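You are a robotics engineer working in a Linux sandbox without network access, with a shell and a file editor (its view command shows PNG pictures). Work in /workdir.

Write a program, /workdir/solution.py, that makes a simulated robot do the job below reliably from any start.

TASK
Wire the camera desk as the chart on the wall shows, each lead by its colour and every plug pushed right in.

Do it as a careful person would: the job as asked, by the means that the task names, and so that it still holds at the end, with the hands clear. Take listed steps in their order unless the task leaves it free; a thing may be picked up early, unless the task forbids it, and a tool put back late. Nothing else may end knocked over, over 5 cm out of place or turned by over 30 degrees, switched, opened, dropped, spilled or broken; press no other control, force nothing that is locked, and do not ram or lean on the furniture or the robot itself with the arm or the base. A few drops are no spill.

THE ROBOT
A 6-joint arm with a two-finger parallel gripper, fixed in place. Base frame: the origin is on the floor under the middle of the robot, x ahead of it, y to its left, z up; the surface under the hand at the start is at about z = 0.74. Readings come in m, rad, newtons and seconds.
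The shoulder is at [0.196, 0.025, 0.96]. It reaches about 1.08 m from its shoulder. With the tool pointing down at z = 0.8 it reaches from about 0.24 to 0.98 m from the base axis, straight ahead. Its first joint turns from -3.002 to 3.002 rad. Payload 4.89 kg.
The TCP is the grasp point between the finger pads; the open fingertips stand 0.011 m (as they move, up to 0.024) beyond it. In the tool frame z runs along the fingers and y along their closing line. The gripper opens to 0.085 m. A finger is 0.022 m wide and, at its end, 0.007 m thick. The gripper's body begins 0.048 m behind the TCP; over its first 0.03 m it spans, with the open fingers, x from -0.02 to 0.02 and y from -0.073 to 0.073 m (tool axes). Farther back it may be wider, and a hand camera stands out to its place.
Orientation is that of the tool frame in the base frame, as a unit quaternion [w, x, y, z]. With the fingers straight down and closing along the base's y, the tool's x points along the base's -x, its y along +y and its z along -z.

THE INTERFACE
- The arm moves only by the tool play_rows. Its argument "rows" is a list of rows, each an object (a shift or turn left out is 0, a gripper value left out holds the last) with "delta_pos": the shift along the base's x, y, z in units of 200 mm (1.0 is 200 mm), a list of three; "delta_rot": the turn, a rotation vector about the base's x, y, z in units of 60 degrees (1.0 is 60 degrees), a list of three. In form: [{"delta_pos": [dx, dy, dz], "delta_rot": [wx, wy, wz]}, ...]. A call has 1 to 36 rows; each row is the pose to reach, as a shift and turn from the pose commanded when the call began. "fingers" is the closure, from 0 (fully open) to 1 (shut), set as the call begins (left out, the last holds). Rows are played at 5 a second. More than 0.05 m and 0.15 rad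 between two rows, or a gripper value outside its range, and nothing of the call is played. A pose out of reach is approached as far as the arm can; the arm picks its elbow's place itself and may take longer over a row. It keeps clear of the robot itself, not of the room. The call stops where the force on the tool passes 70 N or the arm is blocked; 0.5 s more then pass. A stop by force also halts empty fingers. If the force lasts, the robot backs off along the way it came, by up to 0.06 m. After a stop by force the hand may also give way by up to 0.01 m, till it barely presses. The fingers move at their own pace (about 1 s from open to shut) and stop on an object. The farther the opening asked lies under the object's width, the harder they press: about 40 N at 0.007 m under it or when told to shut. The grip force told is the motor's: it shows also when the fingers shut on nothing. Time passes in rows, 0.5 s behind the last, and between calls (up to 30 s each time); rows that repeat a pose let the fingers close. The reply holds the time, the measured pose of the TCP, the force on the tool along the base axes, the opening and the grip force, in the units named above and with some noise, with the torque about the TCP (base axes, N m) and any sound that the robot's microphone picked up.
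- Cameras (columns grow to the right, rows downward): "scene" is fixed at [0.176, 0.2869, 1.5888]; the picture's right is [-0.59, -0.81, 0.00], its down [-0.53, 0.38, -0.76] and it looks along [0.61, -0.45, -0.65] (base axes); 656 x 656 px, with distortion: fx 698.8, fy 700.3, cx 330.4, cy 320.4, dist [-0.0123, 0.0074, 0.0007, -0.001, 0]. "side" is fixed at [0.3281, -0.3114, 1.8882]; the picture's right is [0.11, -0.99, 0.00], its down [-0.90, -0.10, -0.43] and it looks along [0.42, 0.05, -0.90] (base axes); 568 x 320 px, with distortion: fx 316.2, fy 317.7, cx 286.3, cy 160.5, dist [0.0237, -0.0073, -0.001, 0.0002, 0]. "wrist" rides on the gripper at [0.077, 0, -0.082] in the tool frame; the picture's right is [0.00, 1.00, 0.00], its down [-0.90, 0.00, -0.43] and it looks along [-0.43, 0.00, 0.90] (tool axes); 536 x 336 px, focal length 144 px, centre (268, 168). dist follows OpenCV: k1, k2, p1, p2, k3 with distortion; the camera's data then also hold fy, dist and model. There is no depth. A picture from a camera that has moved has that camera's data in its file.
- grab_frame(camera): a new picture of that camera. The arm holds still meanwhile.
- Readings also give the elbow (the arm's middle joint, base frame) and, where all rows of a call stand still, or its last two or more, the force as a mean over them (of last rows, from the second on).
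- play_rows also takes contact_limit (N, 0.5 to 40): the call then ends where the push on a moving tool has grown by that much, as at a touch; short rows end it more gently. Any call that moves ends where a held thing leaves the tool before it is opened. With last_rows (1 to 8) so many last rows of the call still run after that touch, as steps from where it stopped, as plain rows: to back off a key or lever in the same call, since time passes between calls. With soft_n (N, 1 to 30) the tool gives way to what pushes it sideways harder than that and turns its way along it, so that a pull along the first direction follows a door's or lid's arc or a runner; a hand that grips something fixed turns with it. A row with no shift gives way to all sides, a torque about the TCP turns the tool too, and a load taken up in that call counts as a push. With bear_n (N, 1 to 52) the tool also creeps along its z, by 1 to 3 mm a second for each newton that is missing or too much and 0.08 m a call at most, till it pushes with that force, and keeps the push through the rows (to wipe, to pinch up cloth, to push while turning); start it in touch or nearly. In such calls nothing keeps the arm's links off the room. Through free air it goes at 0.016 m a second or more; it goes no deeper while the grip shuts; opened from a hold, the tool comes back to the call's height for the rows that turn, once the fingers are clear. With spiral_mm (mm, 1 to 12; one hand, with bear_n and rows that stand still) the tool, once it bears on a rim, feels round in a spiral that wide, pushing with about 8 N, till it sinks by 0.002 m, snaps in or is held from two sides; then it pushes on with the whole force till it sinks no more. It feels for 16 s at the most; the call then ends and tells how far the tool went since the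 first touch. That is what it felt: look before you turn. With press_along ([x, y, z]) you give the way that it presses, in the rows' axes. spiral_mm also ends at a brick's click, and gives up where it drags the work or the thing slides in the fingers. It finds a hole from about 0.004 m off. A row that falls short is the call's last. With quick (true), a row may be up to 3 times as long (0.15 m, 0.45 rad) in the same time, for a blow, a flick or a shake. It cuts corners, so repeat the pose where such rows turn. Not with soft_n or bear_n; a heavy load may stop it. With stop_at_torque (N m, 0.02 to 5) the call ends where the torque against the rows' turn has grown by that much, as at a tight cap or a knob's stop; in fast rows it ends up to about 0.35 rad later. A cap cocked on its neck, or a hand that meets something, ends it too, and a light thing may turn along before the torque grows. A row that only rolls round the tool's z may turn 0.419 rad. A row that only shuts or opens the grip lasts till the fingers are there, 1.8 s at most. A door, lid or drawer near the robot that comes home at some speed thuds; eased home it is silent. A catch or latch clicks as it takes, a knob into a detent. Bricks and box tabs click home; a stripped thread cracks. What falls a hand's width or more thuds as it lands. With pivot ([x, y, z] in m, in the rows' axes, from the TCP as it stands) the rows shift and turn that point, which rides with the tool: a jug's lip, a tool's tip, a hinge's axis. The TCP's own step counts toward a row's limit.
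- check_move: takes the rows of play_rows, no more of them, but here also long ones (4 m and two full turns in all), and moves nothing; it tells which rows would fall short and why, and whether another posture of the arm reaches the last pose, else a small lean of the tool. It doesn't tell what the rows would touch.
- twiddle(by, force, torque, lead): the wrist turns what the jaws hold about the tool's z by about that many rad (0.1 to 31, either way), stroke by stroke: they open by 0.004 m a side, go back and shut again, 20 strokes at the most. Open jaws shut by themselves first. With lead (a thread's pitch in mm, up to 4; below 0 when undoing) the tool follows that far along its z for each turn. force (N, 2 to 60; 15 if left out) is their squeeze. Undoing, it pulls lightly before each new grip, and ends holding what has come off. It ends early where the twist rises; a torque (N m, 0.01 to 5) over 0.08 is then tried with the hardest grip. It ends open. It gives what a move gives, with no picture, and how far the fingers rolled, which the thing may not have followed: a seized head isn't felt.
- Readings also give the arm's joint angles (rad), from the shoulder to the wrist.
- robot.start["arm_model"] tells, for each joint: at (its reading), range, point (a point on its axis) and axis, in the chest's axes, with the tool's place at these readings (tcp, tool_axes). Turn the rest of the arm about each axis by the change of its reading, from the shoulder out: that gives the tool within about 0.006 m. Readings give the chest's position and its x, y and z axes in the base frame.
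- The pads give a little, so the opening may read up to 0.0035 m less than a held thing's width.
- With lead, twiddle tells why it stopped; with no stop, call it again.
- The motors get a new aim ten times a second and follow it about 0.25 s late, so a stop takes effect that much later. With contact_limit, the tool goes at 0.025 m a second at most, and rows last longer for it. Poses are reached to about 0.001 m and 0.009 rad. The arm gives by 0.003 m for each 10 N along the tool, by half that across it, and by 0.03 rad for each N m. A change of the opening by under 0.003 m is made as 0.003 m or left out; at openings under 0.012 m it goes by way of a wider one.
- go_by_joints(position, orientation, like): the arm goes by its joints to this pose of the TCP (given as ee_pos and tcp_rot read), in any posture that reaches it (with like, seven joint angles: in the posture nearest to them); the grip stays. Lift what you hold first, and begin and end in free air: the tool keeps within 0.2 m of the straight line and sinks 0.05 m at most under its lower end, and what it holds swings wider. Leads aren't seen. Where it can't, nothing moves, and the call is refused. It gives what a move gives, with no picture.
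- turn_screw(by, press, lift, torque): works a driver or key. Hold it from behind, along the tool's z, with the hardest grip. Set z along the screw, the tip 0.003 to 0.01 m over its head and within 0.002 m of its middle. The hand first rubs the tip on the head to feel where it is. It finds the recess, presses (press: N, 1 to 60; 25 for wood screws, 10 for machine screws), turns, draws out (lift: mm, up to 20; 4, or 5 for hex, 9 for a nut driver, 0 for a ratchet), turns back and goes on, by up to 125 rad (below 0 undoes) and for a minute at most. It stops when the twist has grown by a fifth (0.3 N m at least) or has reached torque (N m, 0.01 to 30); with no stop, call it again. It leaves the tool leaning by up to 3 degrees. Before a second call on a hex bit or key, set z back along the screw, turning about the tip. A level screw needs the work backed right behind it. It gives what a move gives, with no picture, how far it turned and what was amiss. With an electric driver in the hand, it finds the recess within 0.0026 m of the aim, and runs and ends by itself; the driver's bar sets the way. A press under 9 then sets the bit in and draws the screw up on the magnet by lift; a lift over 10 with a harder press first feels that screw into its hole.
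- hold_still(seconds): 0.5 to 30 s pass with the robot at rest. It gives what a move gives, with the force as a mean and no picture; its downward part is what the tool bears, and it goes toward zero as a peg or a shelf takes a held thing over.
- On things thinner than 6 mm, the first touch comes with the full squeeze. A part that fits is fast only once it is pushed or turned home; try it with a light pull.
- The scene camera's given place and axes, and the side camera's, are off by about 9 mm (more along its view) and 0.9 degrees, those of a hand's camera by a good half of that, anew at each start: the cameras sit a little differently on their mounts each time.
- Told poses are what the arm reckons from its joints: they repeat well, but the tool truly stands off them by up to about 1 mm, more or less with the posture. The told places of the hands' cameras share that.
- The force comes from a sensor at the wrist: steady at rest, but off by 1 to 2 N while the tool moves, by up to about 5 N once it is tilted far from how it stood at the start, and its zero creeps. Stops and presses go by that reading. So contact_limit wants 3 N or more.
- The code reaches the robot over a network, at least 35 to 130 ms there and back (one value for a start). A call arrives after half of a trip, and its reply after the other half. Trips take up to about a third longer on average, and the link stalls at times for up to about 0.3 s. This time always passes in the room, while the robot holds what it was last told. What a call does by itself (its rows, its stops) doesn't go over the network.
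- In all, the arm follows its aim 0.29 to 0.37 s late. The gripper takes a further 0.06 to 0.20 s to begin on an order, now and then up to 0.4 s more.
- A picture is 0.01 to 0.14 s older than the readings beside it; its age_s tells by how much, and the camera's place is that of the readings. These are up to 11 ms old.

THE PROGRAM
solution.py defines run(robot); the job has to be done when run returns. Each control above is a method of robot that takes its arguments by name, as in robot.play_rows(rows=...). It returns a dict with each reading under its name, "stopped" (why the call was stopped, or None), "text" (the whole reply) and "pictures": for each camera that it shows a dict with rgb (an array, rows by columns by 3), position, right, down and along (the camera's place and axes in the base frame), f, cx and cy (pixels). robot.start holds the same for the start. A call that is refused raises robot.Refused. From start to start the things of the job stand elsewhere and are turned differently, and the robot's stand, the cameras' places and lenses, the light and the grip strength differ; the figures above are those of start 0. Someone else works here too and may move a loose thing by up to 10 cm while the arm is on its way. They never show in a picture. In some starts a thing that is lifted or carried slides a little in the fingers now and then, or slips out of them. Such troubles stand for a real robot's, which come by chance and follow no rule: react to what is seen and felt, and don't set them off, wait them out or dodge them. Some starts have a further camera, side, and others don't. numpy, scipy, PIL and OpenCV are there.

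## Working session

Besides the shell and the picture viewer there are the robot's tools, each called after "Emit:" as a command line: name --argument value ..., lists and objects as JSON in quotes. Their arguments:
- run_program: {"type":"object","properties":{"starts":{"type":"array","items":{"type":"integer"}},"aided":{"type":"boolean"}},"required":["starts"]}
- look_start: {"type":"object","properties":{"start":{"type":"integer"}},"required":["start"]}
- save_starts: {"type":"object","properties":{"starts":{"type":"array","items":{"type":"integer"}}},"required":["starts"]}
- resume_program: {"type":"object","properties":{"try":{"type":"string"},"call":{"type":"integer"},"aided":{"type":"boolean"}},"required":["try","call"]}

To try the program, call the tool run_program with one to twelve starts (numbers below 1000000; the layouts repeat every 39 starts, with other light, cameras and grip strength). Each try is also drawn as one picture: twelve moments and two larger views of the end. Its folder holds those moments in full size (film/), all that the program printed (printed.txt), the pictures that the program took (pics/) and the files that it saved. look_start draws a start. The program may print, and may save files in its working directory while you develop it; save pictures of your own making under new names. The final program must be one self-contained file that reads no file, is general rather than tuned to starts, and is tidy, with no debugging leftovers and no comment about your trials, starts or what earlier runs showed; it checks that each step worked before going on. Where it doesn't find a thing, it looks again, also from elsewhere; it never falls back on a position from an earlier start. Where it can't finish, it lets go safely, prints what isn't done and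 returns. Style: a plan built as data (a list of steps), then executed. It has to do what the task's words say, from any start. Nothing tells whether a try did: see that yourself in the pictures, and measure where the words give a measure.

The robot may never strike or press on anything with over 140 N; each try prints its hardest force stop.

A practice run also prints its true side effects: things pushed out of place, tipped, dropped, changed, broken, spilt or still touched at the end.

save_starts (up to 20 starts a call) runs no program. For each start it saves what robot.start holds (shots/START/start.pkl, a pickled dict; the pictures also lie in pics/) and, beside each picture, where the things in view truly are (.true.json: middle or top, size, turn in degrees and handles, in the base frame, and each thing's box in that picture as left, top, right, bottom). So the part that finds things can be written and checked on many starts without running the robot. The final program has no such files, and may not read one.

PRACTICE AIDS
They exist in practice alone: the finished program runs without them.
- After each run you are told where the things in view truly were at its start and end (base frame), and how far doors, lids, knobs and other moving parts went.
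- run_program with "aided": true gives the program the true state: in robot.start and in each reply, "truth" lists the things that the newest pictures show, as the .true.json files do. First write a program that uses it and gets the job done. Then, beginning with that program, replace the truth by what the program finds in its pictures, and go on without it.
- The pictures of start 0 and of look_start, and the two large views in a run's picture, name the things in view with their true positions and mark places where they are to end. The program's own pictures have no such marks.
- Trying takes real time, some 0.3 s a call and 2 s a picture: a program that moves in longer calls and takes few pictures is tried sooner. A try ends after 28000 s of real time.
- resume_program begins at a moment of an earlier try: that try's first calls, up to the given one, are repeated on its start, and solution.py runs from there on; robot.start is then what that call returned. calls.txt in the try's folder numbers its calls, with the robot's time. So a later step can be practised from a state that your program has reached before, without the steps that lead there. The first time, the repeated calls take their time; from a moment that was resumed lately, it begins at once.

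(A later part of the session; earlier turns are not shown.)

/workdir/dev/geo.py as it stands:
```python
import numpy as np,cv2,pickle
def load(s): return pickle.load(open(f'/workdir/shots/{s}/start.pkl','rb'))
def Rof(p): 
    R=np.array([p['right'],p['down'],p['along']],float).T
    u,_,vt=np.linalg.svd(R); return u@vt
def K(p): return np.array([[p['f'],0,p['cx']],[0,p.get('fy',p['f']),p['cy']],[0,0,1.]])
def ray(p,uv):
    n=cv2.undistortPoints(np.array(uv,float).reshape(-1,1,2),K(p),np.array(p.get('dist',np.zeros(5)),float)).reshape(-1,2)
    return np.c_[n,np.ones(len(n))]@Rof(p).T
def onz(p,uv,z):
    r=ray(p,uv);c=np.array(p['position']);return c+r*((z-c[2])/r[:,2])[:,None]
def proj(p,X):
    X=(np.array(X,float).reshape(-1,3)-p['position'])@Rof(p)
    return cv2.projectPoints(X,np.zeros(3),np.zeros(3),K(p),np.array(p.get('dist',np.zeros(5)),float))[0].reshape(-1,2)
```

View /workdir/dev/a.png

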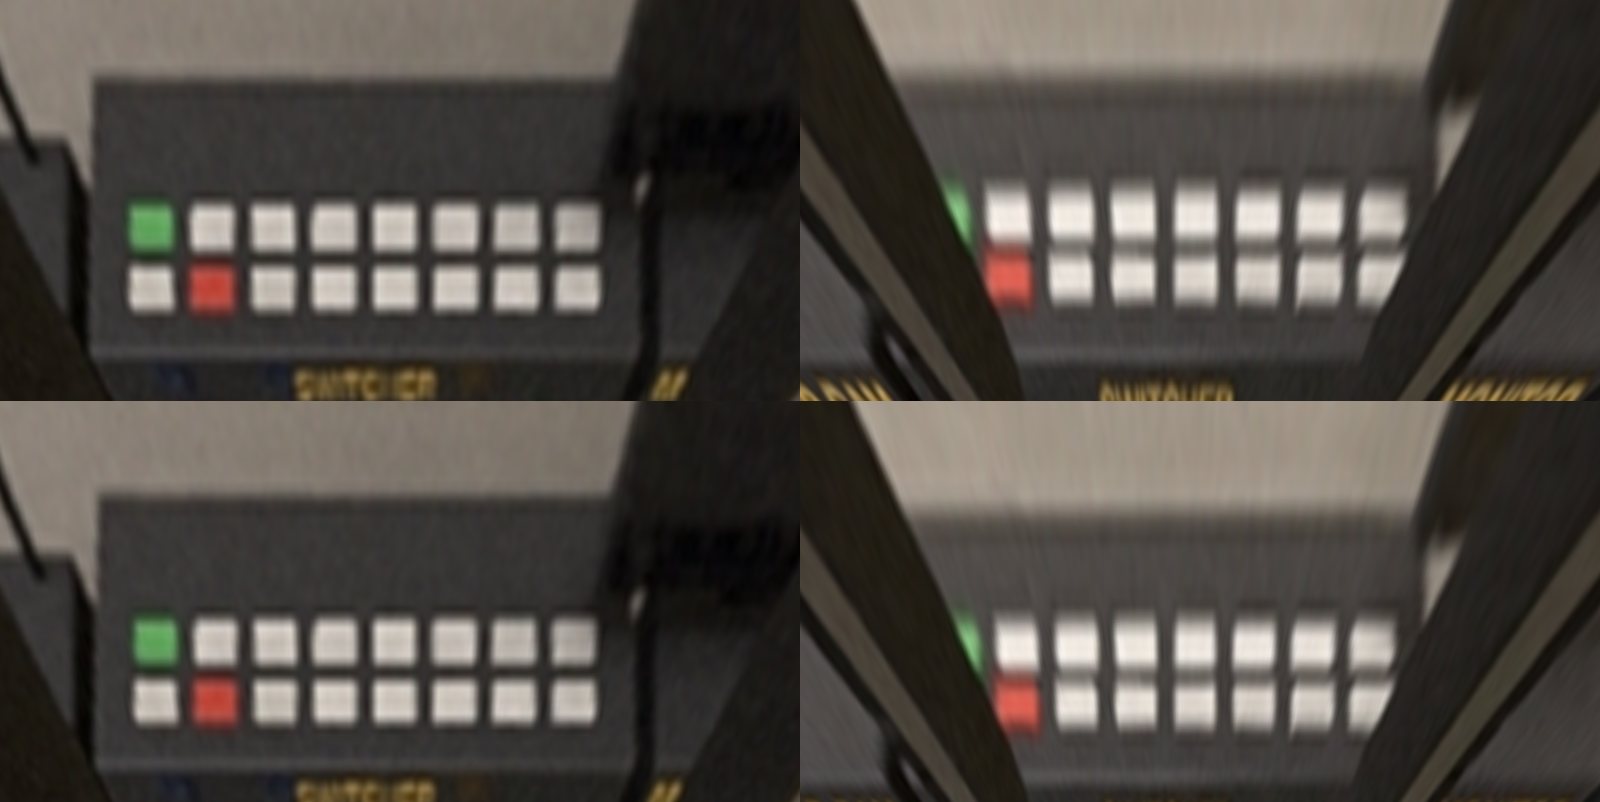

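```bash
cd /workdir/dev; cat > p1_base.py <<'E'
"""Wire the camera desk as the wall chart shows."""
from dataclasses import dataclass

import cv2
import numpy as np
from scipy.optimize import least_squares
from scipy.spatial.transform import Rotation

DESK_Z = 0.74
UP = np.array([0.0, 0.0, 1.0])

# The row of units, in its own frame: the origin is on the desk under the switcher's middle port,
# x runs into the front panels and y to the left.
KEYS_Z = 0.094
PORT_Z = 0.038
# name: (y, width and height of the opening)
PORTS = {
    "OVERHEAD out": (0.285, 0.015, 0.0055),
    "HOB CAM out": (0.190, 0.015, 0.0055),
    "switcher CAM 1": (0.105, 0.015, 0.0055),
    "switcher CAM 2": (0.0525, 0.015, 0.0055),
    "switcher MONITOR": (0.0, 0.015, 0.0055),
    "switcher MIC": (-0.0525, 0.0066, 0.0066),
    "switcher RECORD": (-0.105, 0.013, 0.0055),
    "MONITOR in": (-0.190, 0.015, 0.0055),
    "COOK MIC out": (-0.285, 0.0066, 0.0066),
    "RECORDER in": (-0.380, 0.013, 0.0055),
}


class Trouble(Exception):
    """A step did not work."""


# ---------------------------------------------------------------- geometry

def turn(vector):
    return Rotation.from_rotvec(vector).as_matrix()


def turn_z(angle):
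    return turn([0.0, 0.0, angle])


def rotvec(matrix):
    return Rotation.from_matrix(matrix).as_rotvec()


def wrap(angle):
    return (angle + np.pi) % (2 * np.pi) - np.pi


def tool_axes(heading, lean):
    """Fingers down and closing across the heading, their tips swung forward by lean."""
    return turn_z(heading) @ turn([0.0, -lean, 0.0]) @ np.diag([-1.0, 1.0, -1.0])


@dataclass
class Frame:
    origin: np.ndarray
    axes: np.ndarray

    @property
    def heading(self):
        return np.arctan2(self.axes[1, 0], self.axes[0, 0])

    def out(self, points):
        return np.asarray(points, float) @ self.axes.T + self.origin

    def into(self, points):
        return (np.asarray(points, float) - self.origin) @ self.axes

    def carry(self, inner):
        return Frame(self.out(inner.origin), self.axes @ inner.axes)

    def relate(self, other):
        return Frame(self.into(other.origin), self.axes.T @ other.axes)


class View:
    """A picture and its camera; mount is a small correction (shift, turn) in the camera's axes."""

    def __init__(self, picture, mount=np.zeros(6)):
        self.rgb = np.ascontiguousarray(picture["rgb"])
        u, _, vt = np.linalg.svd(np.array([picture[k] for k in ("right", "down", "along")], float).T)
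        self.told = Frame(np.array(picture["position"], float), u @ vt)
        self.focal = np.array([picture["f"], picture.get("fy", picture["f"])])
        self.centre = np.array([picture["cx"], picture["cy"]]) - 0.5
        self.dist = picture.get("dist")
        self.free = np.ones(self.rgb.shape[:2], np.uint8)
        self.set_mount(mount)

    def set_mount(self, mount):
        self.camera = self.told.carry(Frame(mount[:3], turn(mount[3:])))

    def project(self, points):
        local = self.camera.into(points)
        flat = local[..., :2] / np.maximum(local[..., 2:], 1e-3)
        if self.dist is not None:
            r2 = np.minimum((flat ** 2).sum(-1, keepdims=True), 2.0)
            flat = flat * (1 + self.dist[0] * r2 + self.dist[1] * r2 ** 2)
        return flat * self.focal + self.centre

    def on_level(self, pixels, z):
        flat = (np.asarray(pixels, float) - self.centre) / self.focal
        rays = np.concatenate([flat, np.ones_like(flat[..., :1])], -1) @ self.camera.axes.T
        return self.camera.origin + rays * ((z - self.camera.origin[2]) / rays[..., 2:])

    def sample(self, points, image=None, mode=cv2.INTER_LINEAR):
        """The image at a 2-D grid of points, and where they are in sight."""
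        pixels = np.clip(self.project(points), -99, 9999).astype(np.float32)
        values = cv2.remap(self.rgb if image is None else image, pixels, None, mode)
        return values, cv2.remap(self.free, pixels, None, cv2.INTER_NEAREST) > 0


def level_grid(xs, ys, z):
    x, y = np.meshgrid(xs, ys, indexing="ij")
    return np.stack([x, y, np.full_like(x, z)], -1)


# ---------------------------------------------------------------- finding the units

def key_pad_pattern(heading, step):
    """The switcher's top with its two rows of keys, and the part of the square that it covers."""
    span = np.arange(-0.14, 0.1401, step / 3)[: 3 * (int(0.28 / step) // 2 * 2 - 1)]
    span = span - span.mean()
    local = level_grid(span, span, 0.0) @ turn_z(heading)
    x, y = local[..., 0], local[..., 1]
    keys = (abs(x) < 0.03) & (abs(y) < 0.12) & (abs(x % 0.03 - 0.015) < 0.011) & (abs(y % 0.03 - 0.015) < 0.011)
    pattern = np.where(keys[..., None], 1.0, 0.15) * np.ones(3)
    pattern[keys & (x > 0) & (y > 0.09)] = (0.45, 0.85, 0.45)
    pattern[keys & (x < 0) & (abs(y - 0.075) < 0.015)] = (0.95, 0.35, 0.3)
    cover = (x > -0.045) & (x < 0.075) & (abs(y) < 0.132)
    size = (len(span) // 3,) * 2
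    pattern = cv2.resize(pattern.astype(np.float32), size, interpolation=cv2.INTER_AREA)
    return cv2.GaussianBlur(pattern, (0, 0), 0.003 / step), cover[1::3, 1::3].astype(np.float32)


def match_key_pad(view, middle, reach, headings, step):
    span = np.arange(-reach - 0.14, reach + 0.14, step)
    grid = level_grid(middle[0] + span, middle[1] + span, DESK_Z + KEYS_Z)
    top = view.sample(grid)[0].astype(np.float32).mean(2)
    best = (-1.0, None)
    for heading in headings:
        pattern, cover = key_pad_pattern(heading, step)
        pattern = pattern.mean(2)
        pattern = (pattern - pattern[cover > 0].mean()) * cover
        product, total, squares = (cv2.matchTemplate(a, b, cv2.TM_CCORR)
                                   for a, b in ((top, pattern), (top, cover), (top * top, cover)))
        spread = np.maximum(squares - total ** 2 / cover.sum(), 100 * cover.sum())
        score = product / np.sqrt(spread * (pattern ** 2).sum())
        i, j = np.unravel_index(score.argmax(), score.shape)
        if score[i, j] > best[0]:
            half = len(cover) // 2
            best = (score[i, j], Frame(grid[i + half, j + half], turn_z(heading)))
    return best


def find_units(view):
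    """The frame of the row of units from the switcher's keys, and how well they match (0 to 1)."""
    _, pad = match_key_pad(view, (0.0, 0.0), 1.15, np.radians(np.arange(0, 360, 6)), 0.006)
    facing = pad.heading if pad.axes[:, 0] @ pad.origin > 0 else pad.heading + np.pi
    score, pad = match_key_pad(view, pad.origin, 0.03, facing + np.radians(np.arange(-7, 7.1, 0.5)), 0.002)
    return Frame(pad.out([-0.047, 0.0, -KEYS_Z]), pad.axes), score
E
cat > t1.py <<'E'
from p1_base import *
from geo import load
import time
for s in range(39):
    d=load(s); o=[]
    for c in ('scene','side'):
        t=time.time(); F,sc=find_units(View(d['pictures'][c])); o.append(f"{F.origin[:2].round(3)} {np.degrees(wrap(F.heading)):.1f} sc {sc:.2f} t {time.time()-t:.1f}")
    print(s,*o,sep=' | ')
E
python3 t1.py
```

```text
0 | [ 0.835 -0.283] -1.0 sc 0.93 t 0.8 | [ 0.839 -0.269] -1.0 sc 0.94 t 0.8
1 | [ 0.721 -0.31 ] 0.0 sc 0.89 t 0.8 | [ 0.737 -0.316] -0.5 sc 0.92 t 0.7
2 | [ 0.841 -0.264] 0.0 sc 0.91 t 0.8 | [ 0.841 -0.282] 0.5 sc 0.95 t 0.8
3 | [ 0.853 -0.219] 1.0 sc 0.93 t 0.8 | [ 0.835 -0.222] 0.5 sc 0.94 t 0.8
4 | [ 0.849 -0.162] 0.5 sc 0.94 t 0.8 | [ 0.835 -0.176] -0.5 sc 0.96 t 0.8
5 | [ 0.855 -0.254] 0.5 sc 0.91 t 0.8 | [ 0.845 -0.224] 0.5 sc 0.95 t 0.8
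6 | [ 0.723 -0.184] -2.0 sc 0.93 t 0.8 | [ 0.725 -0.162] 0.5 sc 0.92 t 0.8
7 | [ 0.773 -0.21 ] 0.0 sc 0.90 t 0.8 | [ 0.795 -0.238] -0.5 sc 0.96 t 0.8
8 | [ 0.837 -0.21 ] -0.5 sc 0.95 t 0.8 | [ 0.853 -0.234] -0.5 sc 0.93 t 0.8
9 | [ 0.741 -0.222] -0.5 sc 0.92 t 0.8 | [ 0.729 -0.218] -0.5 sc 0.96 t 0.8
10 | [ 0.853 -0.176] 0.5 sc 0.85 t 0.8 | [ 0.835 -0.11 ] 0.5 sc 0.97 t 0.8
11 | [ 0.839 -0.272] -0.5 sc 0.91 t 0.9 | [ 0.819 -0.254] 0.0 sc 0.91 t 0.7
12 | [ 0.827 -0.094] 0.0 sc 0.94 t 0.7 | [ 0.841 -0.13 ] 0.5 sc 0.95 t 0.8
13 | [ 0.787 -0.276] -0.5 sc 0.91 t 0.8 | [ 0.773 -0.286] 0.5 sc 0.92 t 0.8
14 | [ 0.777 -0.158] 0.0 sc 0.90 t 0.8 | [ 0.785 -0.172] 0.0 sc 0.95 t 0.8
15 | [ 0.849 -0.186] 0.5 sc 0.95 t 0.8 | [ 0.845 -0.17 ] -0.5 sc 0.97 t 0.8
16 | [ 0.831 -0.218] 0.5 sc 0.92 t 0.8 | [ 0.849 -0.226] 0.5 sc 0.97 t 0.8
17 | [ 0.793 -0.184] 0.5 sc 0.94 t 0.9 | [ 0.791 -0.176] 0.0 sc 0.96 t 0.8
18 | [ 0.879 -0.194] 2.0 sc 0.94 t 0.8 | [ 0.831 -0.164] 0.0 sc 0.97 t 0.8
19 | [ 0.751 -0.248] -0.5 sc 0.94 t 0.8 | [ 0.735 -0.264] -0.5 sc 0.93 t 0.8
20 | [ 0.785 -0.144] 0.5 sc 0.92 t 0.7 | [ 0.785 -0.118] 0.0 sc 0.95 t 0.8
21 | [ 0.807 -0.338] -0.5 sc 0.93 t 0.9 | [ 0.795 -0.336] 0.5 sc 0.95 t 0.7
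22 | [0.287 0.729] 91.0 sc 0.93 t 0.7 | [0.264 0.703] 90.5 sc 0.94 t 0.8
23 | [ 0.813 -0.193] -1.5 sc 0.84 t 0.8 | [ 0.823 -0.224] 0.5 sc 0.95 t 0.8
24 | [ 0.749 -0.307] 1.0 sc 0.91 t 0.8 | [ 0.755 -0.316] -0.5 sc 0.93 t 0.8
25 | [ 0.773 -0.199] -1.0 sc 0.58 t 0.8 | [ 0.751 -0.168] -0.5 sc 0.95 t 0.8
26 | [ 0.731 -0.215] 1.0 sc 0.92 t 0.8 | [ 0.729 -0.212] 0.0 sc 0.95 t 0.8
27 | [ 0.797 -0.247] -1.5 sc 0.84 t 0.8 | [ 0.833 -0.274] 0.5 sc 0.93 t 0.7
28 | [ 0.793 -0.165] -1.0 sc 0.93 t 0.7 | [ 0.779 -0.174] -0.5 sc 0.96 t 0.8
29 | [ 0.717 -0.221] -1.0 sc 0.91 t 0.8 | [ 0.739 -0.222] 0.0 sc 0.93 t 0.8
30 | [ 0.733 -0.326] 0.0 sc 0.91 t 0.8 | [ 0.743 -0.306] -0.5 sc 0.95 t 0.8
31 | [ 0.805 -0.216] -2.0 sc 0.95 t 0.8 | [ 0.783 -0.236] 0.0 sc 0.94 t 0.7
32 | [ 0.791 -0.218] -0.5 sc 0.93 t 0.7 | [ 0.801 -0.222] 0.5 sc 0.96 t 0.8
33 | [ 0.833 -0.162] 0.0 sc 0.92 t 0.8 | [ 0.847 -0.166] 0.5 sc 0.96 t 0.8
34 | [ 0.785 -0.22 ] 0.0 sc 0.92 t 0.7 | [ 0.781 -0.212] 0.0 sc 0.94 t 0.7
35 | [ 0.313 -0.921] -162.0 sc 0.61 t 0.8 | [ 0.737 -0.328] 0.0 sc 0.92 t 0.8
36 | [ 0.765 -0.244] 0.0 sc 0.93 t 0.6 | [ 0.781 -0.267] 1.0 sc 0.96 t 0.8
37 | [ 0.751 -0.283] 1.0 sc 0.92 t 0.9 | [ 0.711 -0.233] -1.5 sc 0.83 t 0.9
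38 | [ 0.843 -0.172] -0.5 sc 0.90 t 0.8 | [ 0.843 -0.156] 0.5 sc 0.96 t 0.8
```

```bash
cd /workdir/dev; cat > t2.py <<'E'
from p1_base import *
from geo import load
import json
class Kin:
    def __init__(s,start):
        m=start['arm_model']; s.at=np.array(m['at']); s.pt=np.array(m['point']); s.ax=np.array(m['axis'])
        s.tool=Frame(np.array(m['tcp']),np.array(m['tool_axes']).T); s.chest=Frame(np.array(start['chest position']),np.array(start['chest axes']).T); s.rng=np.array(m['range'])
    def fk(s,q):
        F=s.chest
        for a,p,d in zip(s.ax,s.pt,q-s.at):
            R=turn(a*d); F=F.carry(Frame(p-R@p,R))
        return F.carry(s.tool)
    def ik(s,p,R,q0):
        def f(q):
            F=s.fk(q); return np.r_[F.origin-p,0.3*rotvec(F.axes@R.T)]
        r=least_squares(f,np.clip(q0,s.rng[:,0]-1e-4,s.rng[:,1]+1e-4),bounds=(s.rng[:,0]-1e-3,s.rng[:,1]+1e-3)); return r.x,np.linalg.norm(r.fun)
for st,o,hd in ((0,(0.842,-0.2525),0),(21,(0.80,-0.337),0),(27,(0.82,-0.27),0),(2,(.845,-.275),0),(22,(0.275,0.715),90),(29,(0.73,-0.22),0)):
    d=load(st);K=Kin(d); F=Frame(np.r_[o,0.74],turn_z(np.radians(hd)))
    for y in (0.285,-0.19,-0.285,-0.38):
        out=[]
        for lean in (10,15,20,25,30,35,40):
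            q,e=K.ik(F.out([-0.015,y,0.055]),tool_axes(F.heading,np.radians(lean)),K.at); out.append(f'{lean}:{q[3]:.2f}'+('!' if e>1e-3 else ''))
        print(st,y,*out,q.round(2))
E
python3 t2.py
```

```text
0 0.285 10:1.43 15:1.50 20:1.57 25:1.63 30:1.68 35:1.72 40:1.76 [-0.17  0.82  0.    1.76  3.27  1.46 -0.13]
0 -0.19 10:0.86 15:0.96 20:1.04 25:1.12 30:1.18 35:1.23 40:1.27 [-0.8   1.01  0.    1.27  2.81  1.09 -0.67]
0 -0.285 10:0.48! 15:0.61 20:0.73 25:0.82 30:0.90 35:0.96 40:1.01 [-0.89  1.13  0.    1.01  2.62  1.05 -0.75]
0 -0.38 10:0.17! 15:0.22! 20:0.28! 25:0.36! 30:0.45! 35:0.54 40:0.61 [-0.95  1.31  0.    0.61  2.37  1.02 -0.82]
21 0.285 10:1.58 15:1.65 20:1.71 25:1.77 30:1.82 35:1.86 40:1.89 [-0.33  0.77  0.    1.89  3.33  1.36 -0.25]
21 -0.19 10:0.78 15:0.88 20:0.97 25:1.04 30:1.10 35:1.15 40:1.20 [-0.92  1.04  0.    1.2   2.7   1.03 -0.79]
21 -0.285 10:0.33! 15:0.44! 20:0.55 25:0.65 30:0.74 35:0.81 40:0.86 [-0.99  1.19  0.    0.86  2.48  1.   -0.86]
21 -0.38 10:0.12! 15:0.14! 20:0.17! 25:0.20! 30:0.24! 35:0.29! 40:0.34! [-1.05  1.43  0.    0.34  2.18  0.98 -0.92]
27 0.285 10:1.51 15:1.58 20:1.65 25:1.71 30:1.76 35:1.80 40:1.83 [-0.2   0.8   0.    1.83  3.31  1.44 -0.16]
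27 -0.19 10:0.92 15:1.01 20:1.09 25:1.16 30:1.22 35:1.27 40:1.31 [-0.84  0.99  0.    1.31  2.81  1.07 -0.71]
27 -0.285 10:0.54 15:0.67 20:0.77 25:0.86 30:0.93 35:0.99 40:1.04 [-0.92  1.11  0.    1.04  2.62  1.03 -0.79]
27 -0.38 10:0.18! 15:0.23! 20:0.30! 25:0.39! 30:0.48! 35:0.56 40:0.63 [-0.99  1.3   0.    0.63  2.36  1.   -0.86]
2 0.285 10:1.42 15:1.50 20:1.56 25:1.62 30:1.67 35:1.72 40:1.75 [-0.2   0.83  0.    1.75  3.26  1.44 -0.16]
2 -0.19 10:0.77 15:0.88 20:0.97 25:1.05 30:1.11 35:1.17 40:1.21 [-0.82  1.04  0.    1.21  2.76  1.08 -0.69]
2 -0.285 10:0.37! 15:0.49! 20:0.61 25:0.71 30:0.80 35:0.87 40:0.92 [-0.9   1.17  0.    0.92  2.57  1.04 -0.77]
2 -0.38 10:0.14! 15:0.17! 20:0.20! 25:0.25! 30:0.32! 35:0.39! 40:0.46! [-0.97  1.38  0.    0.46  2.29  1.01 -0.84]
22 0.285 10:1.66 15:1.73 20:1.79 25:1.84 30:1.89 35:1.93 40:1.96 [ 1.45  0.75  0.    1.96  3.4   1.49 -0.09]
22 -0.19 10:1.24 15:1.32 20:1.38 25:1.44 30:1.49 35:1.53 40:1.57 [ 0.73  0.88  0.    1.57  2.96  1.07 -0.71]
22 -0.285 10:0.99 15:1.07 20:1.15 25:1.21 30:1.27 35:1.31 40:1.35 [ 0.65  0.97  0.    1.35  2.78  1.03 -0.79]
22 -0.38 10:0.61 15:0.72 20:0.82 25:0.89 30:0.96 35:1.02 40:1.06 [ 0.57  1.09  0.    1.06  2.58  1.   -0.87]
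29 0.285 10:1.81 15:1.87 20:1.93 25:1.98 30:2.02 35:2.06 40:2.09 [-0.14  0.7   0.    2.09  3.48  1.48 -0.11]
29 -0.19 10:1.39 15:1.45 20:1.51 25:1.56 30:1.61 35:1.65 40:1.69 [-0.9   0.82  0.    1.69  2.99  1.04 -0.76]
29 -0.285 10:1.15 15:1.22 20:1.28 25:1.34 30:1.39 35:1.43 40:1.47 [-0.98  0.91  0.    1.47  2.81  1.01 -0.85]
29 -0.38 10:0.81 15:0.90 20:0.98 25:1.04 30:1.10 35:1.15 40:1.19 [-1.05  1.03  0.    1.19  2.62  0.98 -0.93]
```

```bash
cd /workdir/dev; cat > t2b.py <<'E'
exec(open('t2.py').read().split('for st,o')[0])
def ik(s,p,R):
    q=s.at.copy()
    for it in range(200):
        F=s.chest; J=[]
        ax=[];pt=[]
        for a,pp,d in zip(s.ax,s.pt,q-s.at):
            ax.append(F.axes@a); pt.append(F.out(pp)); Q=turn(a*d); F=F.carry(Frame(pp-Q@pp,Q))
        F=F.carry(s.tool); ax=np.array(ax);pt=np.array(pt)
        J=np.c_[np.cross(ax,F.origin-pt),ax].T
        e=np.r_[p-F.origin,rotvec(R@F.axes.T)]
        if np.linalg.norm(e)<1e-5: break
        dq=J.T@np.linalg.solve(J@J.T+1e-4*np.eye(6),e); dq*=min(1,0.3/np.abs(dq).max())
        q=np.clip(q+dq,s.rng[:,0],s.rng[:,1])
    return q,np.linalg.norm(e)
for st,o,hd in ((0,(0.842,-0.2525),0),(21,(0.80,-0.337),0),(27,(0.82,-0.27),0),(2,(.845,-.275),0),(5,(.845,-.23),0),(11,(.825,-.26),0),(1,(.735,-.316),0)):
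    d=load(st);K=Kin(d); F=Frame(np.r_[o,0.74],turn_z(np.radians(hd)))
    for y in (-0.285,-0.38):
        out=[]
        for lean in (10,15,20,25,30,35,40,45,50):
            q,e=ik(K,F.out([-0.02,y,0.055]),tool_axes(F.heading,np.radians(lean))); out.append(f'{lean}:{q[3]:.2f}'+(f'!{e*1000:.0f}' if e>1e-3 else ''))
        print(st,y,*out)
E
python3 t2b.py
```

```text
0 -0.285 10:0.50 15:0.64 20:0.75 25:0.84 30:0.92 35:0.98 40:1.03 45:1.07 50:1.09
0 -0.38 10:0.03!331 15:0.03!85 20:0.03!70 25:0.29 30:0.45 35:0.56 40:0.63 45:0.69 50:0.72
21 -0.285 10:0.19 15:0.43 20:0.57 25:0.68 30:0.76 35:0.83 40:0.88 45:0.92 50:0.95
21 -0.38 10:0.03!845 15:0.03!724 20:0.03!338 25:0.03!53 30:0.03!268 35:0.03!72 40:0.25 45:0.36 50:0.42
27 -0.285 10:0.57 15:0.69 20:0.80 25:0.88 30:0.95 35:1.01 40:1.06 45:1.09 50:1.11
27 -0.38 10:0.03!510 15:0.03!154 20:0.03!41 25:0.35 30:0.49 35:0.59 40:0.66 45:0.71 50:0.74
2 -0.285 10:0.30 15:0.50 20:0.64 25:0.74 30:0.82 35:0.89 40:0.94 45:0.98 50:1.01
2 -0.38 10:0.03!616 15:0.03!552 20:0.03!410 25:0.03!263 30:0.17 35:0.37 40:0.47 45:0.54 50:0.58
5 -0.285 10:0.60 15:0.73 20:0.83 25:0.91 30:0.98 35:1.04 40:1.09 45:1.12 50:1.15
5 -0.38 10:0.03!477 15:0.03!266 20:0.28 25:0.46 30:0.58 35:0.67 40:0.74 45:0.78 50:0.81
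11 -0.285 10:0.58 15:0.71 20:0.81 25:0.90 30:0.97 35:1.02 40:1.07 45:1.11 50:1.13
11 -0.38 10:0.03!503 15:0.03!30 20:0.16 25:0.40 30:0.53 35:0.62 40:0.69 45:0.74 50:0.77
1 -0.285 10:0.81 15:0.90 20:0.97 25:1.04 30:1.10 35:1.15 40:1.19 45:1.22 50:1.24
1 -0.38 10:0.03!118 15:0.31 20:0.48 25:0.59 30:0.68 35:0.75 40:0.80 45:0.84 50:0.87
```

```bash
cd /workdir/dev; cat > p2_survey.py <<'E'


def port_pattern(width, height, step):
    """A port's plate with its rimmed opening, as it looks on the panel."""
    fine = step / 5
    y = (np.arange(5 * 81) - 202) * fine
    z = (np.arange(5 * 57) - 142) * fine
    y, z = np.meshgrid(abs(y), abs(z))
    outside = np.hypot(y, z) - width / 2 if width == height else np.maximum(y - width / 2, z - height / 2)
    shade = np.where((y < 0.016) & (z < 0.012), 1.35, 1.0)
    shade[outside < 0.0008] = 1.75
    shade[outside < 0] = 0.75
    return cv2.resize(shade.astype(np.float32), (81, 57), interpolation=cv2.INTER_AREA)


def peak_offset(low, middle, high):
    return 0.5 * (low - high) / min(low - 2 * middle + high, -1e-9)


def match_port(view, units, name, place, search):
    """The pixel at which a port lies, looked for within search (m) of its place, or None."""
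    step = 0.0005
    margin = int(search / step)
    y, z = np.meshgrid(-step * np.arange(-40 - margin, 41 + margin), -step * np.arange(-28 - margin, 29 + margin))
    grid = units.out(place + np.stack([np.zeros_like(y), y, z], -1))
    probes = view.project(units.out(place + [[0, 0, 0], [0, 0.001, 0], [0, 0, 0.001]]))
    scales = np.linalg.svd((probes[1:] - probes[0]).T, compute_uv=False)
    patch, seen = view.sample(grid, view.rgb.mean(2, dtype=np.float32), cv2.INTER_CUBIC)
    if scales[1] < 0.45 or not seen[margin:-margin, margin:-margin].all():
        return None
    blur = np.clip(0.6 / np.linalg.norm(probes[1:] - probes[0], axis=1) / 0.5, 0.5, 4)
    pattern = cv2.GaussianBlur(port_pattern(*PORTS[name][1:], step), (0, 0), blur[0], sigmaY=blur[1])
    patch, pattern = (image - cv2.GaussianBlur(image, (0, 0), 8) for image in (np.minimum(patch, 1.8 * np.median(patch)), pattern))
    score = cv2.matchTemplate(patch, pattern, cv2.TM_CCOEFF_NORMED)
    i, j = np.unravel_index(score.argmax(), score.shape)
    if score[i, j] < 0.6 or min(i, j) == 0 or max(i, j) == 2 * margin:
        return None
    shift = np.array([0, j + peak_offset(*score[i, j - 1:j + 2]) - margin, i + peak_offset(*score[i - 1:i + 2, j]) - margin])
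    return view.project(units.out(place - step * shift))


def fit_ports(views, rough):
    """Fit the hand camera's mount, the frame of the units and each port's place to several views."""
    names = list(PORTS)
    nominal = np.array([[0.0, PORTS[name][0], PORT_Z] for name in names])
    spread = np.r_[[0.006] * 3, [0.012] * 3, 0.02, 0.02, 0.004, 0.03, np.tile([0.0003, 0.0005, 0.0003], len(names))]

    def unpack(x):
        x = x * spread
        for view in views:
            view.set_mount(x[:6])
        return x[:6], rough.carry(Frame(x[6:9], turn_z(x[9]))), nominal + x[10:].reshape(-1, 3)

    def errors(x):
        _, units, places = unpack(x)
        points = units.out(places)
        misses = [(view.project(points[found]) - pixels).ravel() / noise for view, found, pixels in sightings]
        return np.concatenate([np.sign(m) * np.sqrt(4 * np.log1p(m * m / 4)) for m in misses] + [x])

    x = np.zeros(len(spread))
    for search, noise in ((0.022, 2.0), (0.008, 0.5), (0.003, 0.15), (0.002, 0.15)):
        _, units, places = unpack(x)
        sightings = []
        for view in views:
            pixels = [match_port(view, units, name, place, search) for name, place in zip(names, places)]
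            found = [k for k, pixel in enumerate(pixels) if pixel is not None]
            if found:
                sightings.append((view, found, np.array([pixels[k] for k in found])))
        if len(sightings) < 5:
            raise Trouble("too few ports in sight")
        x = least_squares(errors, x, max_nfev=30).x
    mount, units, places = unpack(x)
    counts = np.zeros(len(names), int)
    for view, found, pixels in sightings:
        counts[found] += np.linalg.norm(view.project(units.out(places[found])) - pixels, axis=1) < 0.6
    DEBUG('fit', mount=mount, units=units, places=places, nominal=nominal, counts=counts, sightings=sightings)
    if counts.min() < 2:
        raise Trouble(f"the port {names[counts.argmin()]} was not seen")
    return mount, units, dict(zip(names, units.out(places)))
E
cat > p4_arm.py <<'E'


# ---------------------------------------------------------------- the arm

def tool_frame(reply):
    w, x, y, z = reply["tcp_rot"]
    return Frame(np.array(reply["ee_pos"], float), Rotation.from_quat([x, y, z, w]).as_matrix())


class Arm:
    """Straight moves to given poses, and the pictures of the hand camera."""

    def __init__(self, robot):
        self.robot = robot
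        self.reply = robot.start
        self.aim = tool_frame(robot.start)
        self.mount = np.zeros(6)

    @property
    def tool(self):
        return tool_frame(self.reply)

    @property
    def gap(self):
        return self.reply["finger_gap"]

    def rows_to(self, goals, step, rest):
        rows, last = [], self.aim
        for goal in goals:
            shift, swing = goal.origin - last.origin, rotvec(goal.axes @ last.axes.T)
            count = int(max(np.ceil(np.linalg.norm(shift) / step), np.ceil(np.linalg.norm(swing) / 0.12), 1))
            rows += [Frame(last.origin + shift * k / count, turn(swing * k / count) @ last.axes) for k in range(1, count + 1)]
            last = goal
        return rows + [last] * rest

    def play(self, poses, **options):
        rows = [{"delta_pos": ((pose.origin - self.aim.origin) / 0.2).tolist(),
                 "delta_rot": (rotvec(pose.axes @ self.aim.axes.T) / (np.pi / 3)).tolist()} for pose in poses]
        self.reply = self.robot.play_rows(rows=rows, **options)
        DEBUG('play', arm=self, goal=poses[-1], options=options)
        yielded = self.reply["stopped"] or "bear_n" in options
        self.aim = self.tool if yielded else poses[-1]
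        return self.reply["stopped"]

    def move(self, *goals, step=0.04, rest=1, gap=None, **options):
        """Go through the goals in turn; tells why the arm stopped short, if it did."""
        if gap is not None:
            options["fingers"] = float(np.clip(1 - gap / 0.0855, 0, 1))
        poses = self.rows_to(goals, step, rest)
        for first in range(0, len(poses), 36):
            stopped = self.play(poses[first:first + 36], **options)
            if stopped:
                return stopped
        return None

    def grip(self, gap):
        self.move(self.aim, gap=gap, rest=0)

    def look(self):
        view = View(self.robot.grab_frame(camera="wrist")["pictures"]["wrist"], self.mount)
        DEBUG('look', arm=self, view=view)
        return view
E
cat > dbg.py <<'E'


def DEBUG(kind, **k):
    np.set_printoptions(suppress=True, linewidth=200)
    if kind == 'fit':
        print('mount', (k['mount'] * 1000).round(2), 'units', k['units'].origin.round(4), np.degrees(k['units'].heading).round(2), k['counts'])
        print(((k['places'] - k['nominal']) * 1000).round(2).T)
        for v, f, px in k['sightings']:
            e = v.project(k['units'].out(k['places'][f])) - px
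            print('  ', len(f), e.mean(0).round(2), e.std(0).round(2))
    if kind == 'play':
        a = k['arm']; r = a.reply
        print(f"  t{r['clock']} goal", k['goal'].origin.round(4), 'err', ((a.tool.origin - k['goal'].origin) * 1000).round(1), (rotvec(a.tool.axes @ k['goal'].axes.T) * 1000).round(0), 'F', r['ft_force'], 'T', r['wrist_torque'], 'gap', r['finger_gap'], r['finger_force'], k['options'] or '', r['stopped'] or '',
              [l for l in r['text'].split('\n') if l.split(':')[0] not in ('clock', 'ee_pos', 'tcp_rot', 'ft_force', 'wrist_torque', 'finger_gap', 'finger_force', 'joint angles', 'elbow', 'chest position', 'chest axes', "joints allow a turn about the tool's z of")] or '')
E
cat > x1.py <<'E'


OPEN_HAND = np.array([[0, 0], [0, 35], [60, 80], [130, 100], [180, 152], [222, 152], [222, 100], [205, 60], [205, 40], [330, 40], [330, 60], [313, 100], [313, 152], [356, 152], [406, 100], [476, 80], [536, 35], [536, 0]])
SURVEY = [(-0.11, 0.10, 0.12, -30, 35), (-0.10, 0.25, 0.17, 0, 10), (-0.06, 0.24, 0.10, 0, 30), (-0.06, 0.08, 0.10, 0, 30), (-0.08, -0.02, 0.10, 0, 45), (-0.06, -0.09, 0.10, 0, 30),
          (-0.10, -0.12, 0.17, 0, 10), (-0.07, -0.23, 0.10, 0, 35), (-0.08, -0.35, 0.10, 0, 42), (-0.11, -0.17, 0.12, -35, 35), (-0.11, -0.10, 0.12, 30, 35), (-0.11, 0.10, 0.12, 35, 35)]
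def survey(robot):
    arm = Arm(robot)
    units, score = max((find_units(View(p)) for c, p in robot.start['pictures'].items() if c != 'wrist'), key=lambda a: a[1])
    def pose(x, y, z, h, l): return Frame(units.out([x, y, z]), tool_axes(units.heading + np.radians(h), np.radians(l)))
    arm.move(pose(-0.25, 0, 0.27, 0, 20))
    units, score = find_units(arm.look()); print(units.origin, units.heading, score)
    views = []
    for s in SURVEY:
        arm.move(pose(*s)); v = arm.look(); cv2.fillPoly(v.free, [[535, 335] - OPEN_HAND], 0); views.append(v)
    arm.mount, units, ports = fit_ports(views, units)
    return arm, units, ports
E
cat > x2.py <<'E'
def run(robot):
    arm, units, ports = survey(robot)
    def pose(x, y, z, h, l): return Frame(units.out([x, y, z]), tool_axes(units.heading + np.radians(h), np.radians(l)))
    arm.move(pose(-0.2, 0, 0.2, 0, 10)); arm.look()
    for t in robot.start['truth']:
        if 'plug' in t['name'] and 'red' not in t['name']:
            c = units.into(t['centre']); arm.move(pose(c[0], c[1], 0.09, t['yaw'] + 90 - np.degrees(units.heading), 20 if c[1] > -0.2 else 35)); arm.look()
    arm.move(pose(-0.15, 0.45, 0.15, 0, 10))
    for gap, lean in ((0.021, 0), (0.021, 20), (0.035, 20), (0.021, 35), (0.021, 45), (0.021, 55)):
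        arm.move(pose(-0.15, 0.45, 0.06, 0, lean), gap=gap)
        arm.move(pose(-0.15, 0.45, 0.0, 0, lean), step=0.003, contact_limit=4)
        print('TOUCH', gap, lean, arm.tool.origin[2] - 0.74)
        if lean == 45: robot.grab_frame(camera='scene'); robot.grab_frame(camera='side')
        arm.move(pose(-0.15, 0.45, 0.07, 0, lean))
E
cat p1_base.py p2_survey.py p4_arm.py dbg.py x1.py x2.py > ../solution.py
```

```text
(no output)
```

Emit:
run_program --starts '[0,21,26]' --aided true

```text
start 0: the program crashed; ended at 29 s after 26 calls; force stops 0; side effects: none; picture: runs/004_start0/film.png
truly, at the start (base frame, m): red lead middle [0.597, -0.014, 0.743]; red plug middle [0.705, 0.028, 0.747], turned -88.0 degrees; red plug middle [0.708, -0.047, 0.747], turned -88.0 degrees; blue lead middle [0.627, -0.17, 0.743]; blue plug middle [0.737, -0.133, 0.747], turned -90.0 degrees; blue plug middle [0.736, -0.208, 0.747], turned -90.0 degrees; yellow lead middle [0.616, -0.328, 0.743]; yellow plug middle [0.717, -0.27, 0.747], turned -79.0 degrees; yellow plug middle [0.731, -0.343, 0.747], turned -79.0 degrees; green lead middle [0.665, -0.377, 0.748]; green plug middle [0.788, -0.41, 0.747], turned -123.0 degrees; green plug middle [0.748, -0.473, 0.747], turned -123.0 degrees; purple lead middle [0.67, -0.574, 0.743]; purple plug middle [0.781, -0.539, 0.747], turned -91.0 degrees; purple plug middle [0.779, -0.614, 0.747], turned -91.0 degrees
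truly, at the end (base frame, m): red lead middle [0.597, -0.014, 0.743]; red plug middle [0.705, 0.028, 0.747], turned -88.0 degrees; red plug middle [0.708, -0.047, 0.747], turned -88.0 degrees; blue lead middle [0.627, -0.17, 0.743]; blue plug middle [0.737, -0.133, 0.747], turned -90.0 degrees; blue plug middle [0.736, -0.208, 0.747], turned -90.0 degrees; yellow lead middle [0.616, -0.328, 0.743]; yellow plug middle [0.717, -0.27, 0.747], turned -79.0 degrees; yellow plug middle [0.731, -0.343, 0.747], turned -79.0 degrees; green lead middle [0.665, -0.377, 0.748]; green plug middle [0.788, -0.41, 0.747], turned -123.0 degrees; green plug middle [0.748, -0.473, 0.747], turned -123.0 degrees; purple lead middle [0.67, -0.574, 0.743]; purple plug middle [0.781, -0.539, 0.747], turned -91.0 degrees; purple plug middle [0.779, -0.614, 0.747], turned -91.0 degrees
.04, 0.0] gap 0.0852 0.0   
  t13.2 goal [ 0.7923 -0.1889  0.84  ] err [-0.2 -0.6  0.6] [ 3.  2. -4.] F [-0.1, -0.1, 0.6] T [0.01, 0.04, -0.03] gap 0.0852 0.0   
  t14.8 goal [ 0.7732 -0.2891  0.84  ] err [ 0.1 -0.1  0.2] [-1. -0. -1.] F [-0.3, 0.1, 0.8] T [-0.03, 0.06, -0.03] gap 0.0852 0.1   
  t16.3 goal [ 0.7938 -0.3589  0.84  ] err [ 0.  -0.2  0.1] [ 1. -0.  4.] F [-0.2, -0.3, 0.7] T [0.03, 0.04, 0.0] gap 0.0852 0.1   
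  t17.9 goal [ 0.7541 -0.3893  0.91  ] err [-0.9  0.1  0.6] [-1.  0. -3.] F [0.1, 0.2, 0.2] T [-0.03, 0.01, -0.03] gap 0.0852 0.0   
  t19.8 goal [ 0.785 -0.499  0.84 ] err [-0.4  0.   0.5] [ 0.  2. -2.] F [-0.2, -0.6, 0.8] T [0.06, 0.03, 0.01] gap 0.0852 0.0   
  t21.7 goal [ 0.7761 -0.6191  0.84  ] err [-0.4  0.2  0.2] [ 1. -2.  0.] F [-0.3, 0.1, 1.3] T [-0.04, 0.11, -0.04] gap 0.0852 0.1   
  t23.9 goal [ 0.7445 -0.4394  0.86  ] err [-0.2 -0.1  0.4] [ 4. -1.  1.] F [0.4, -0.5, 0.1] T [0.06, 0.03, -0.01] gap 0.0852 0.1   
  t26.9 goal [ 0.7439 -0.3694  0.86  ] err [0.  0.4 0.4] [-4. -0. -3.] F [-1.1, -0.7, 0.6] T [0.04, -0.1, 0.01] gap 0.0852 0.1   
  t29.0 goal [ 0.7421 -0.1694  0.86  ] err [-0.4  0.1  0.6] [-4.  2. -2.] F [-1.0, -0.7, 0.7] T [0.04, -0.08, 0.0] gap 0.0852 0.1   
mount [ 1.3  -0.19 13.25  0.04 -6.95  2.1 ] units [ 0.8418 -0.2701  0.7422] 0.02 [1 2 6 7 4 7 6 5 3 2]
[[-0.03 -0.06  0.06  0.03 -0.08  0.06  0.06  0.04  0.02 -0.1 ]
 [ 0.07 -0.06  0.09  0.13  0.15  0.02 -0.11 -0.09 -0.08 -0.12]
 [ 0.02  0.    0.02 -0.03 -0.03  0.02  0.06  0.02  0.06 -0.13]]
   3 [0.01 0.13] [0.05 0.05]
   3 [-0.03  0.06] [0.03 0.02]
   6 [-0.01 -0.05] [0.08 0.04]
   8 [ 0.04 -0.08] [0.06 0.04]
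   4 [-0.05 -0.09] [0.07 0.08]
   4 [-0.09 -0.01] [0.09 0.03]
   5 [0.04 0.11] [0.03 0.04]
   3 [0. 0.] [0.06 0.05]
   3 [ 0.04 -0.05] [0.04 0.04]
   4 [-0.01  0.14] [0.07 0.04]
Traceback (most recent call last):
  File "solution.py", line 337, in run
    arm, units, ports = survey(robot)
                        ~~~~~~^^^^^^^
  File "solution.py", line 334, in survey
    arm.mount, units, ports = fit_ports(views, units)
                              ~~~~~~~~~^^^^^^^^^^^^^^
  File "solution.py", line 242, in fit_ports
    raise Trouble(f"the port {names[counts.argmin()]} was not seen")
<run_path>.Trouble: the port OVERHEAD out was not seen

start 21: the program ran to its end; ended at 96 s after 65 calls; force stops 0; side effects: none; picture: runs/004_start21/film.png
truly, at the start (base frame, m): red lead middle [0.596, -0.042, 0.743]; red plug middle [0.71, -0.021, 0.747], turned -98.0 degrees; red plug middle [0.699, -0.095, 0.747], turned -98.0 degrees; blue lead middle [0.625, -0.213, 0.743]; blue plug middle [0.737, -0.2, 0.747], turned -102.0 degrees; blue plug middle [0.727, -0.274, 0.747], turned -103.0 degrees; yellow lead middle [0.606, -0.354, 0.743]; yellow plug middle [0.724, -0.335, 0.747], turned -96.0 degrees; yellow plug middle [0.704, -0.407, 0.747], turned -99.0 degrees; green lead middle [0.546, -0.55, 0.744]; green plug middle [0.638, -0.464, 0.747], turned -64.0 degrees; green plug middle [0.671, -0.532, 0.747], turned -64.0 degrees; purple lead middle [0.564, -0.621, 0.745]; purple plug middle [0.68, -0.631, 0.747], turned -114.0 degrees; purple plug middle [0.649, -0.699, 0.747], turned -114.0 degrees
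truly, at the end (base frame, m): red lead middle [0.596, -0.042, 0.743]; red plug middle [0.71, -0.021, 0.747], turned -98.0 degrees; red plug middle [0.699, -0.095, 0.747], turned -98.0 degrees; blue lead middle [0.625, -0.213, 0.743]; blue plug middle [0.737, -0.2, 0.747], turned -102.0 degrees; blue plug middle [0.727, -0.274, 0.747], turned -103.0 degrees; yellow lead middle [0.606, -0.354, 0.743]; yellow plug middle [0.724, -0.335, 0.747], turned -96.0 degrees; yellow plug middle [0.704, -0.407, 0.747], turned -99.0 degrees; green lead middle [0.546, -0.55, 0.744]; green plug middle [0.638, -0.464, 0.747], turned -64.0 degrees; green plug middle [0.671, -0.532, 0.747], turned -64.0 degrees; purple lead middle [0.564, -0.621, 0.745]; purple plug middle [0.68, -0.631, 0.747], turned -114.0 degrees; purple plug middle [0.649, -0.699, 0.747], turned -114.0 degrees
 0.035 20 0.0252
  t75.8 goal [0.641  0.1306 0.8131] err [-0.5 -0.3 -0.5] [-4. -1.  1.] F [-0.2, 0.7, -1.0] T [-0.05, -0.07, -0.04] gap 0.0343 0.0   
  t77.5 goal [0.641  0.1306 0.8031] err [-0.2 -0.7 -0.6] [-3. -3.  1.] F [-0.6, 1.1, -0.2] T [-0.08, -0.06, -0.1] gap 0.0204 0.0 {'fingers': 0.7543859649122807}  
  t81.1 goal [0.641  0.1306 0.7431] err [-0.6 -0.9 22.4] [-2. -3. -1.] F [0.0, 0.5, 0.1] T [0.0, -0.1, -0.04] gap 0.0204 0.0 {'contact_limit': 4} stopped in row 15: the force on the tool changed by as much as was asked; the commanded pose now lies on the row's line, as far along as the tool got ["stopped in row 15: the force on the tool changed by as much as was asked; the commanded pose now lies on the row's line, as far along as the tool got"]
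TOUCH 0.021 35 0.025499999999999967
  t82.5 goal [0.641  0.1306 0.8131] err [ 0.1 -0.1  0.2] [-3. -3.  1.] F [-1.0, 1.5, -0.4] T [-0.12, -0.13, -0.13] gap 0.0204 0.1   
  t83.9 goal [0.641  0.1306 0.8031] err [0.1 0.4 0. ] [0. 1. 0.] F [-0.4, 0.9, -0.2] T [-0.02, -0.05, -0.11] gap 0.0204 0.1 {'fingers': 0.7543859649122807}  
  t87.6 goal [0.641  0.1306 0.7431] err [ 0.7  0.5 21.3] [-1.  1.  2.] F [-0.8, 1.2, 0.2] T [-0.06, -0.08, -0.13] gap 0.0204 0.0 {'contact_limit': 4} stopped in row 15: the force on the tool changed by as much as was asked; the commanded pose now lies on the row's line, as far along as the tool got ["stopped in row 15: the force on the tool changed by as much as was asked; the commanded pose now lies on the row's line, as far along as the tool got"]
TOUCH 0.021 45 0.024399999999999977
  t89.3 goal [0.641  0.1306 0.8131] err [-0.9  0.4 -0.3] [ 2. -0.  1.] F [-0.6, 1.4, -1.2] T [-0.07, -0.17, -0.17] gap 0.0204 0.1   
  t90.7 goal [0.641  0.1306 0.8031] err [-0.6 -0.1 -0.1] [-3. -2.  1.] F [-0.3, 1.2, -1.3] T [-0.01, -0.11, -0.16] gap 0.0204 0.1 {'fingers': 0.7543859649122807}  
  t94.4 goal [0.641  0.1306 0.7431] err [-0.8  0.1 19.2] [-1.  4.  2.] F [-0.8, 1.8, -0.3] T [-0.07, -0.12, -0.21] gap 0.0204 0.0 {'contact_limit': 4} stopped in row 16: the force on the tool changed by as much as was asked; the commanded pose now lies on the row's line, as far along as the tool got ["stopped in row 16: the force on the tool changed by as much as was asked; the commanded pose now lies on the row's line, as far along as the tool got"]
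TOUCH 0.021 55 0.022299999999999986
  t95.8 goal [0.641  0.1306 0.8131] err [ 0.3 -0.7  0.9] [-3. -2.  1.] F [-0.8, 1.2, -1.7] T [-0.03, -0.2, -0.18] gap 0.0204 0.0

start 26: the program ran to its end; ended at 88 s after 65 calls; force stops 0; side effects: none; picture: runs/004_start26/film.png
truly, at the start (base frame, m): red lead middle [0.584, 0.01, 0.743]; red plug middle [0.681, 0.074, 0.747], turned -75.0 degrees; red plug middle [0.7, 0.002, 0.747], turned -75.0 degrees; blue lead middle [0.583, -0.156, 0.745]; blue plug middle [0.683, -0.101, 0.747], turned -81.0 degrees; blue plug middle [0.7, -0.175, 0.747], turned -81.0 degrees; yellow lead middle [0.538, -0.23, 0.744]; yellow plug middle [0.655, -0.231, 0.748], turned -110.0 degrees; yellow plug middle [0.625, -0.308, 0.747], turned -113.0 degrees; green lead middle [0.542, -0.451, 0.745]; green plug middle [0.639, -0.37, 0.747], turned -66.0 degrees; green plug middle [0.667, -0.441, 0.747], turned -69.0 degrees; purple lead middle [0.53, -0.539, 0.744]; purple plug middle [0.64, -0.506, 0.748], turned -93.0 degrees; purple plug middle [0.64, -0.587, 0.747], turned -95.0 degrees
truly, at the end (base frame, m): red lead middle [0.584, 0.01, 0.743]; red plug middle [0.681, 0.074, 0.747], turned -75.0 degrees; red plug middle [0.7, 0.002, 0.747], turned -75.0 degrees; blue lead middle [0.583, -0.156, 0.745]; blue plug middle [0.683, -0.101, 0.747], turned -81.0 degrees; blue plug middle [0.7, -0.175, 0.747], turned -81.0 degrees; yellow lead middle [0.538, -0.23, 0.744]; yellow plug middle [0.655, -0.231, 0.748], turned -110.0 degrees; yellow plug middle [0.625, -0.308, 0.747], turned -113.0 degrees; green lead middle [0.542, -0.451, 0.745]; green plug middle [0.639, -0.37, 0.747], turned -66.0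 degrees; green plug middle [0.667, -0.441, 0.747], turned -69.0 degrees; purple lead middle [0.53, -0.539, 0.744]; purple plug middle [0.64, -0.506, 0.748], turned -93.0 degrees; purple plug middle [0.64, -0.587, 0.747], turned -95.0 degrees
99999999978
  t69.0 goal [0.5918 0.2304 0.813 ] err [-0.1  0.3 -0.2] [-1. -5.  6.] F [0.0, 0.6, -0.7] T [-0.08, -0.03, -0.06] gap 0.0348 0.1   
  t70.4 goal [0.5918 0.2304 0.803 ] err [ 0.5 -0.1  0.3] [-2. -7.  8.] F [-0.3, 0.5, -1.0] T [-0.02, -0.15, -0.07] gap 0.0208 0.2 {'fingers': 0.7543859649122807}  
  t73.9 goal [0.5918 0.2304 0.743 ] err [ 0.4  0.1 22.9] [-0. -7.  9.] F [-0.3, 0.3, -0.7] T [-0.01, -0.15, -0.07] gap 0.0208 0.1 {'contact_limit': 4} stopped in row 15: the force on the tool changed by as much as was asked; the commanded pose now lies on the row's line, as far along as the tool got ["stopped in row 15: the force on the tool changed by as much as was asked; the commanded pose now lies on the row's line, as far along as the tool got"]
TOUCH 0.021 35 0.025900000000000034
  t75.1 goal [0.5918 0.2304 0.813 ] err [-0.6  0.2 -0.2] [-1.  2. -4.] F [-0.1, 0.7, -1.5] T [-0.07, -0.14, -0.09] gap 0.0208 0.0   
  t76.3 goal [0.5918 0.2304 0.803 ] err [-0.4  0.5 -0.1] [-1.  6. -2.] F [-0.1, 0.1, -1.1] T [0.02, -0.16, -0.06] gap 0.0208 0.0 {'fingers': 0.7543859649122807}  
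  t80.0 goal [0.5918 0.2304 0.743 ] err [ 0.3  0.1 21.6] [-1.  6. -2.] F [-0.7, 0.2, -0.1] T [0.01, -0.14, -0.06] gap 0.0208 0.1 {'contact_limit': 4} stopped in row 15: the force on the tool changed by as much as was asked; the commanded pose now lies on the row's line, as far along as the tool got ["stopped in row 15: the force on the tool changed by as much as was asked; the commanded pose now lies on the row's line, as far along as the tool got"]
TOUCH 0.021 45 0.024599999999999955
  t81.3 goal [0.5918 0.2304 0.813 ] err [-0.3 -0.3  0. ] [ 5. -0. -2.] F [0.2, 0.3, -1.7] T [-0.01, -0.19, -0.09] gap 0.0208 0.0   
  t82.5 goal [0.5918 0.2304 0.803 ] err [-0.5 -0.4  0.2] [ 4.  1. -2.] F [0.2, 0.3, -0.9] T [0.01, -0.13, -0.09] gap 0.0208 0.0 {'fingers': 0.7543859649122807}  
  t86.5 goal [0.5918 0.2304 0.743 ] err [-0.8 -0.1 19.7] [ 3.  1. -0.] F [-0.4, 0.2, -0.5] T [0.0, -0.15, -0.1] gap 0.0208 0.1 {'contact_limit': 4} stopped in row 16: the force on the tool changed by as much as was asked; the commanded pose now lies on the row's line, as far along as the tool got ["stopped in row 16: the force on the tool changed by as much as was asked; the commanded pose now lies on the row's line, as far along as the tool got"]
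TOUCH 0.021 55 0.022700000000000053
  t87.7 goal [0.5918 0.2304 0.813 ] err [ 0.3 -0.   0. ] [-4. -3. -1.] F [-0.2, -0.3, -1.8] T [0.05, -0.26, -0.03] gap 0.0208 0.2
```

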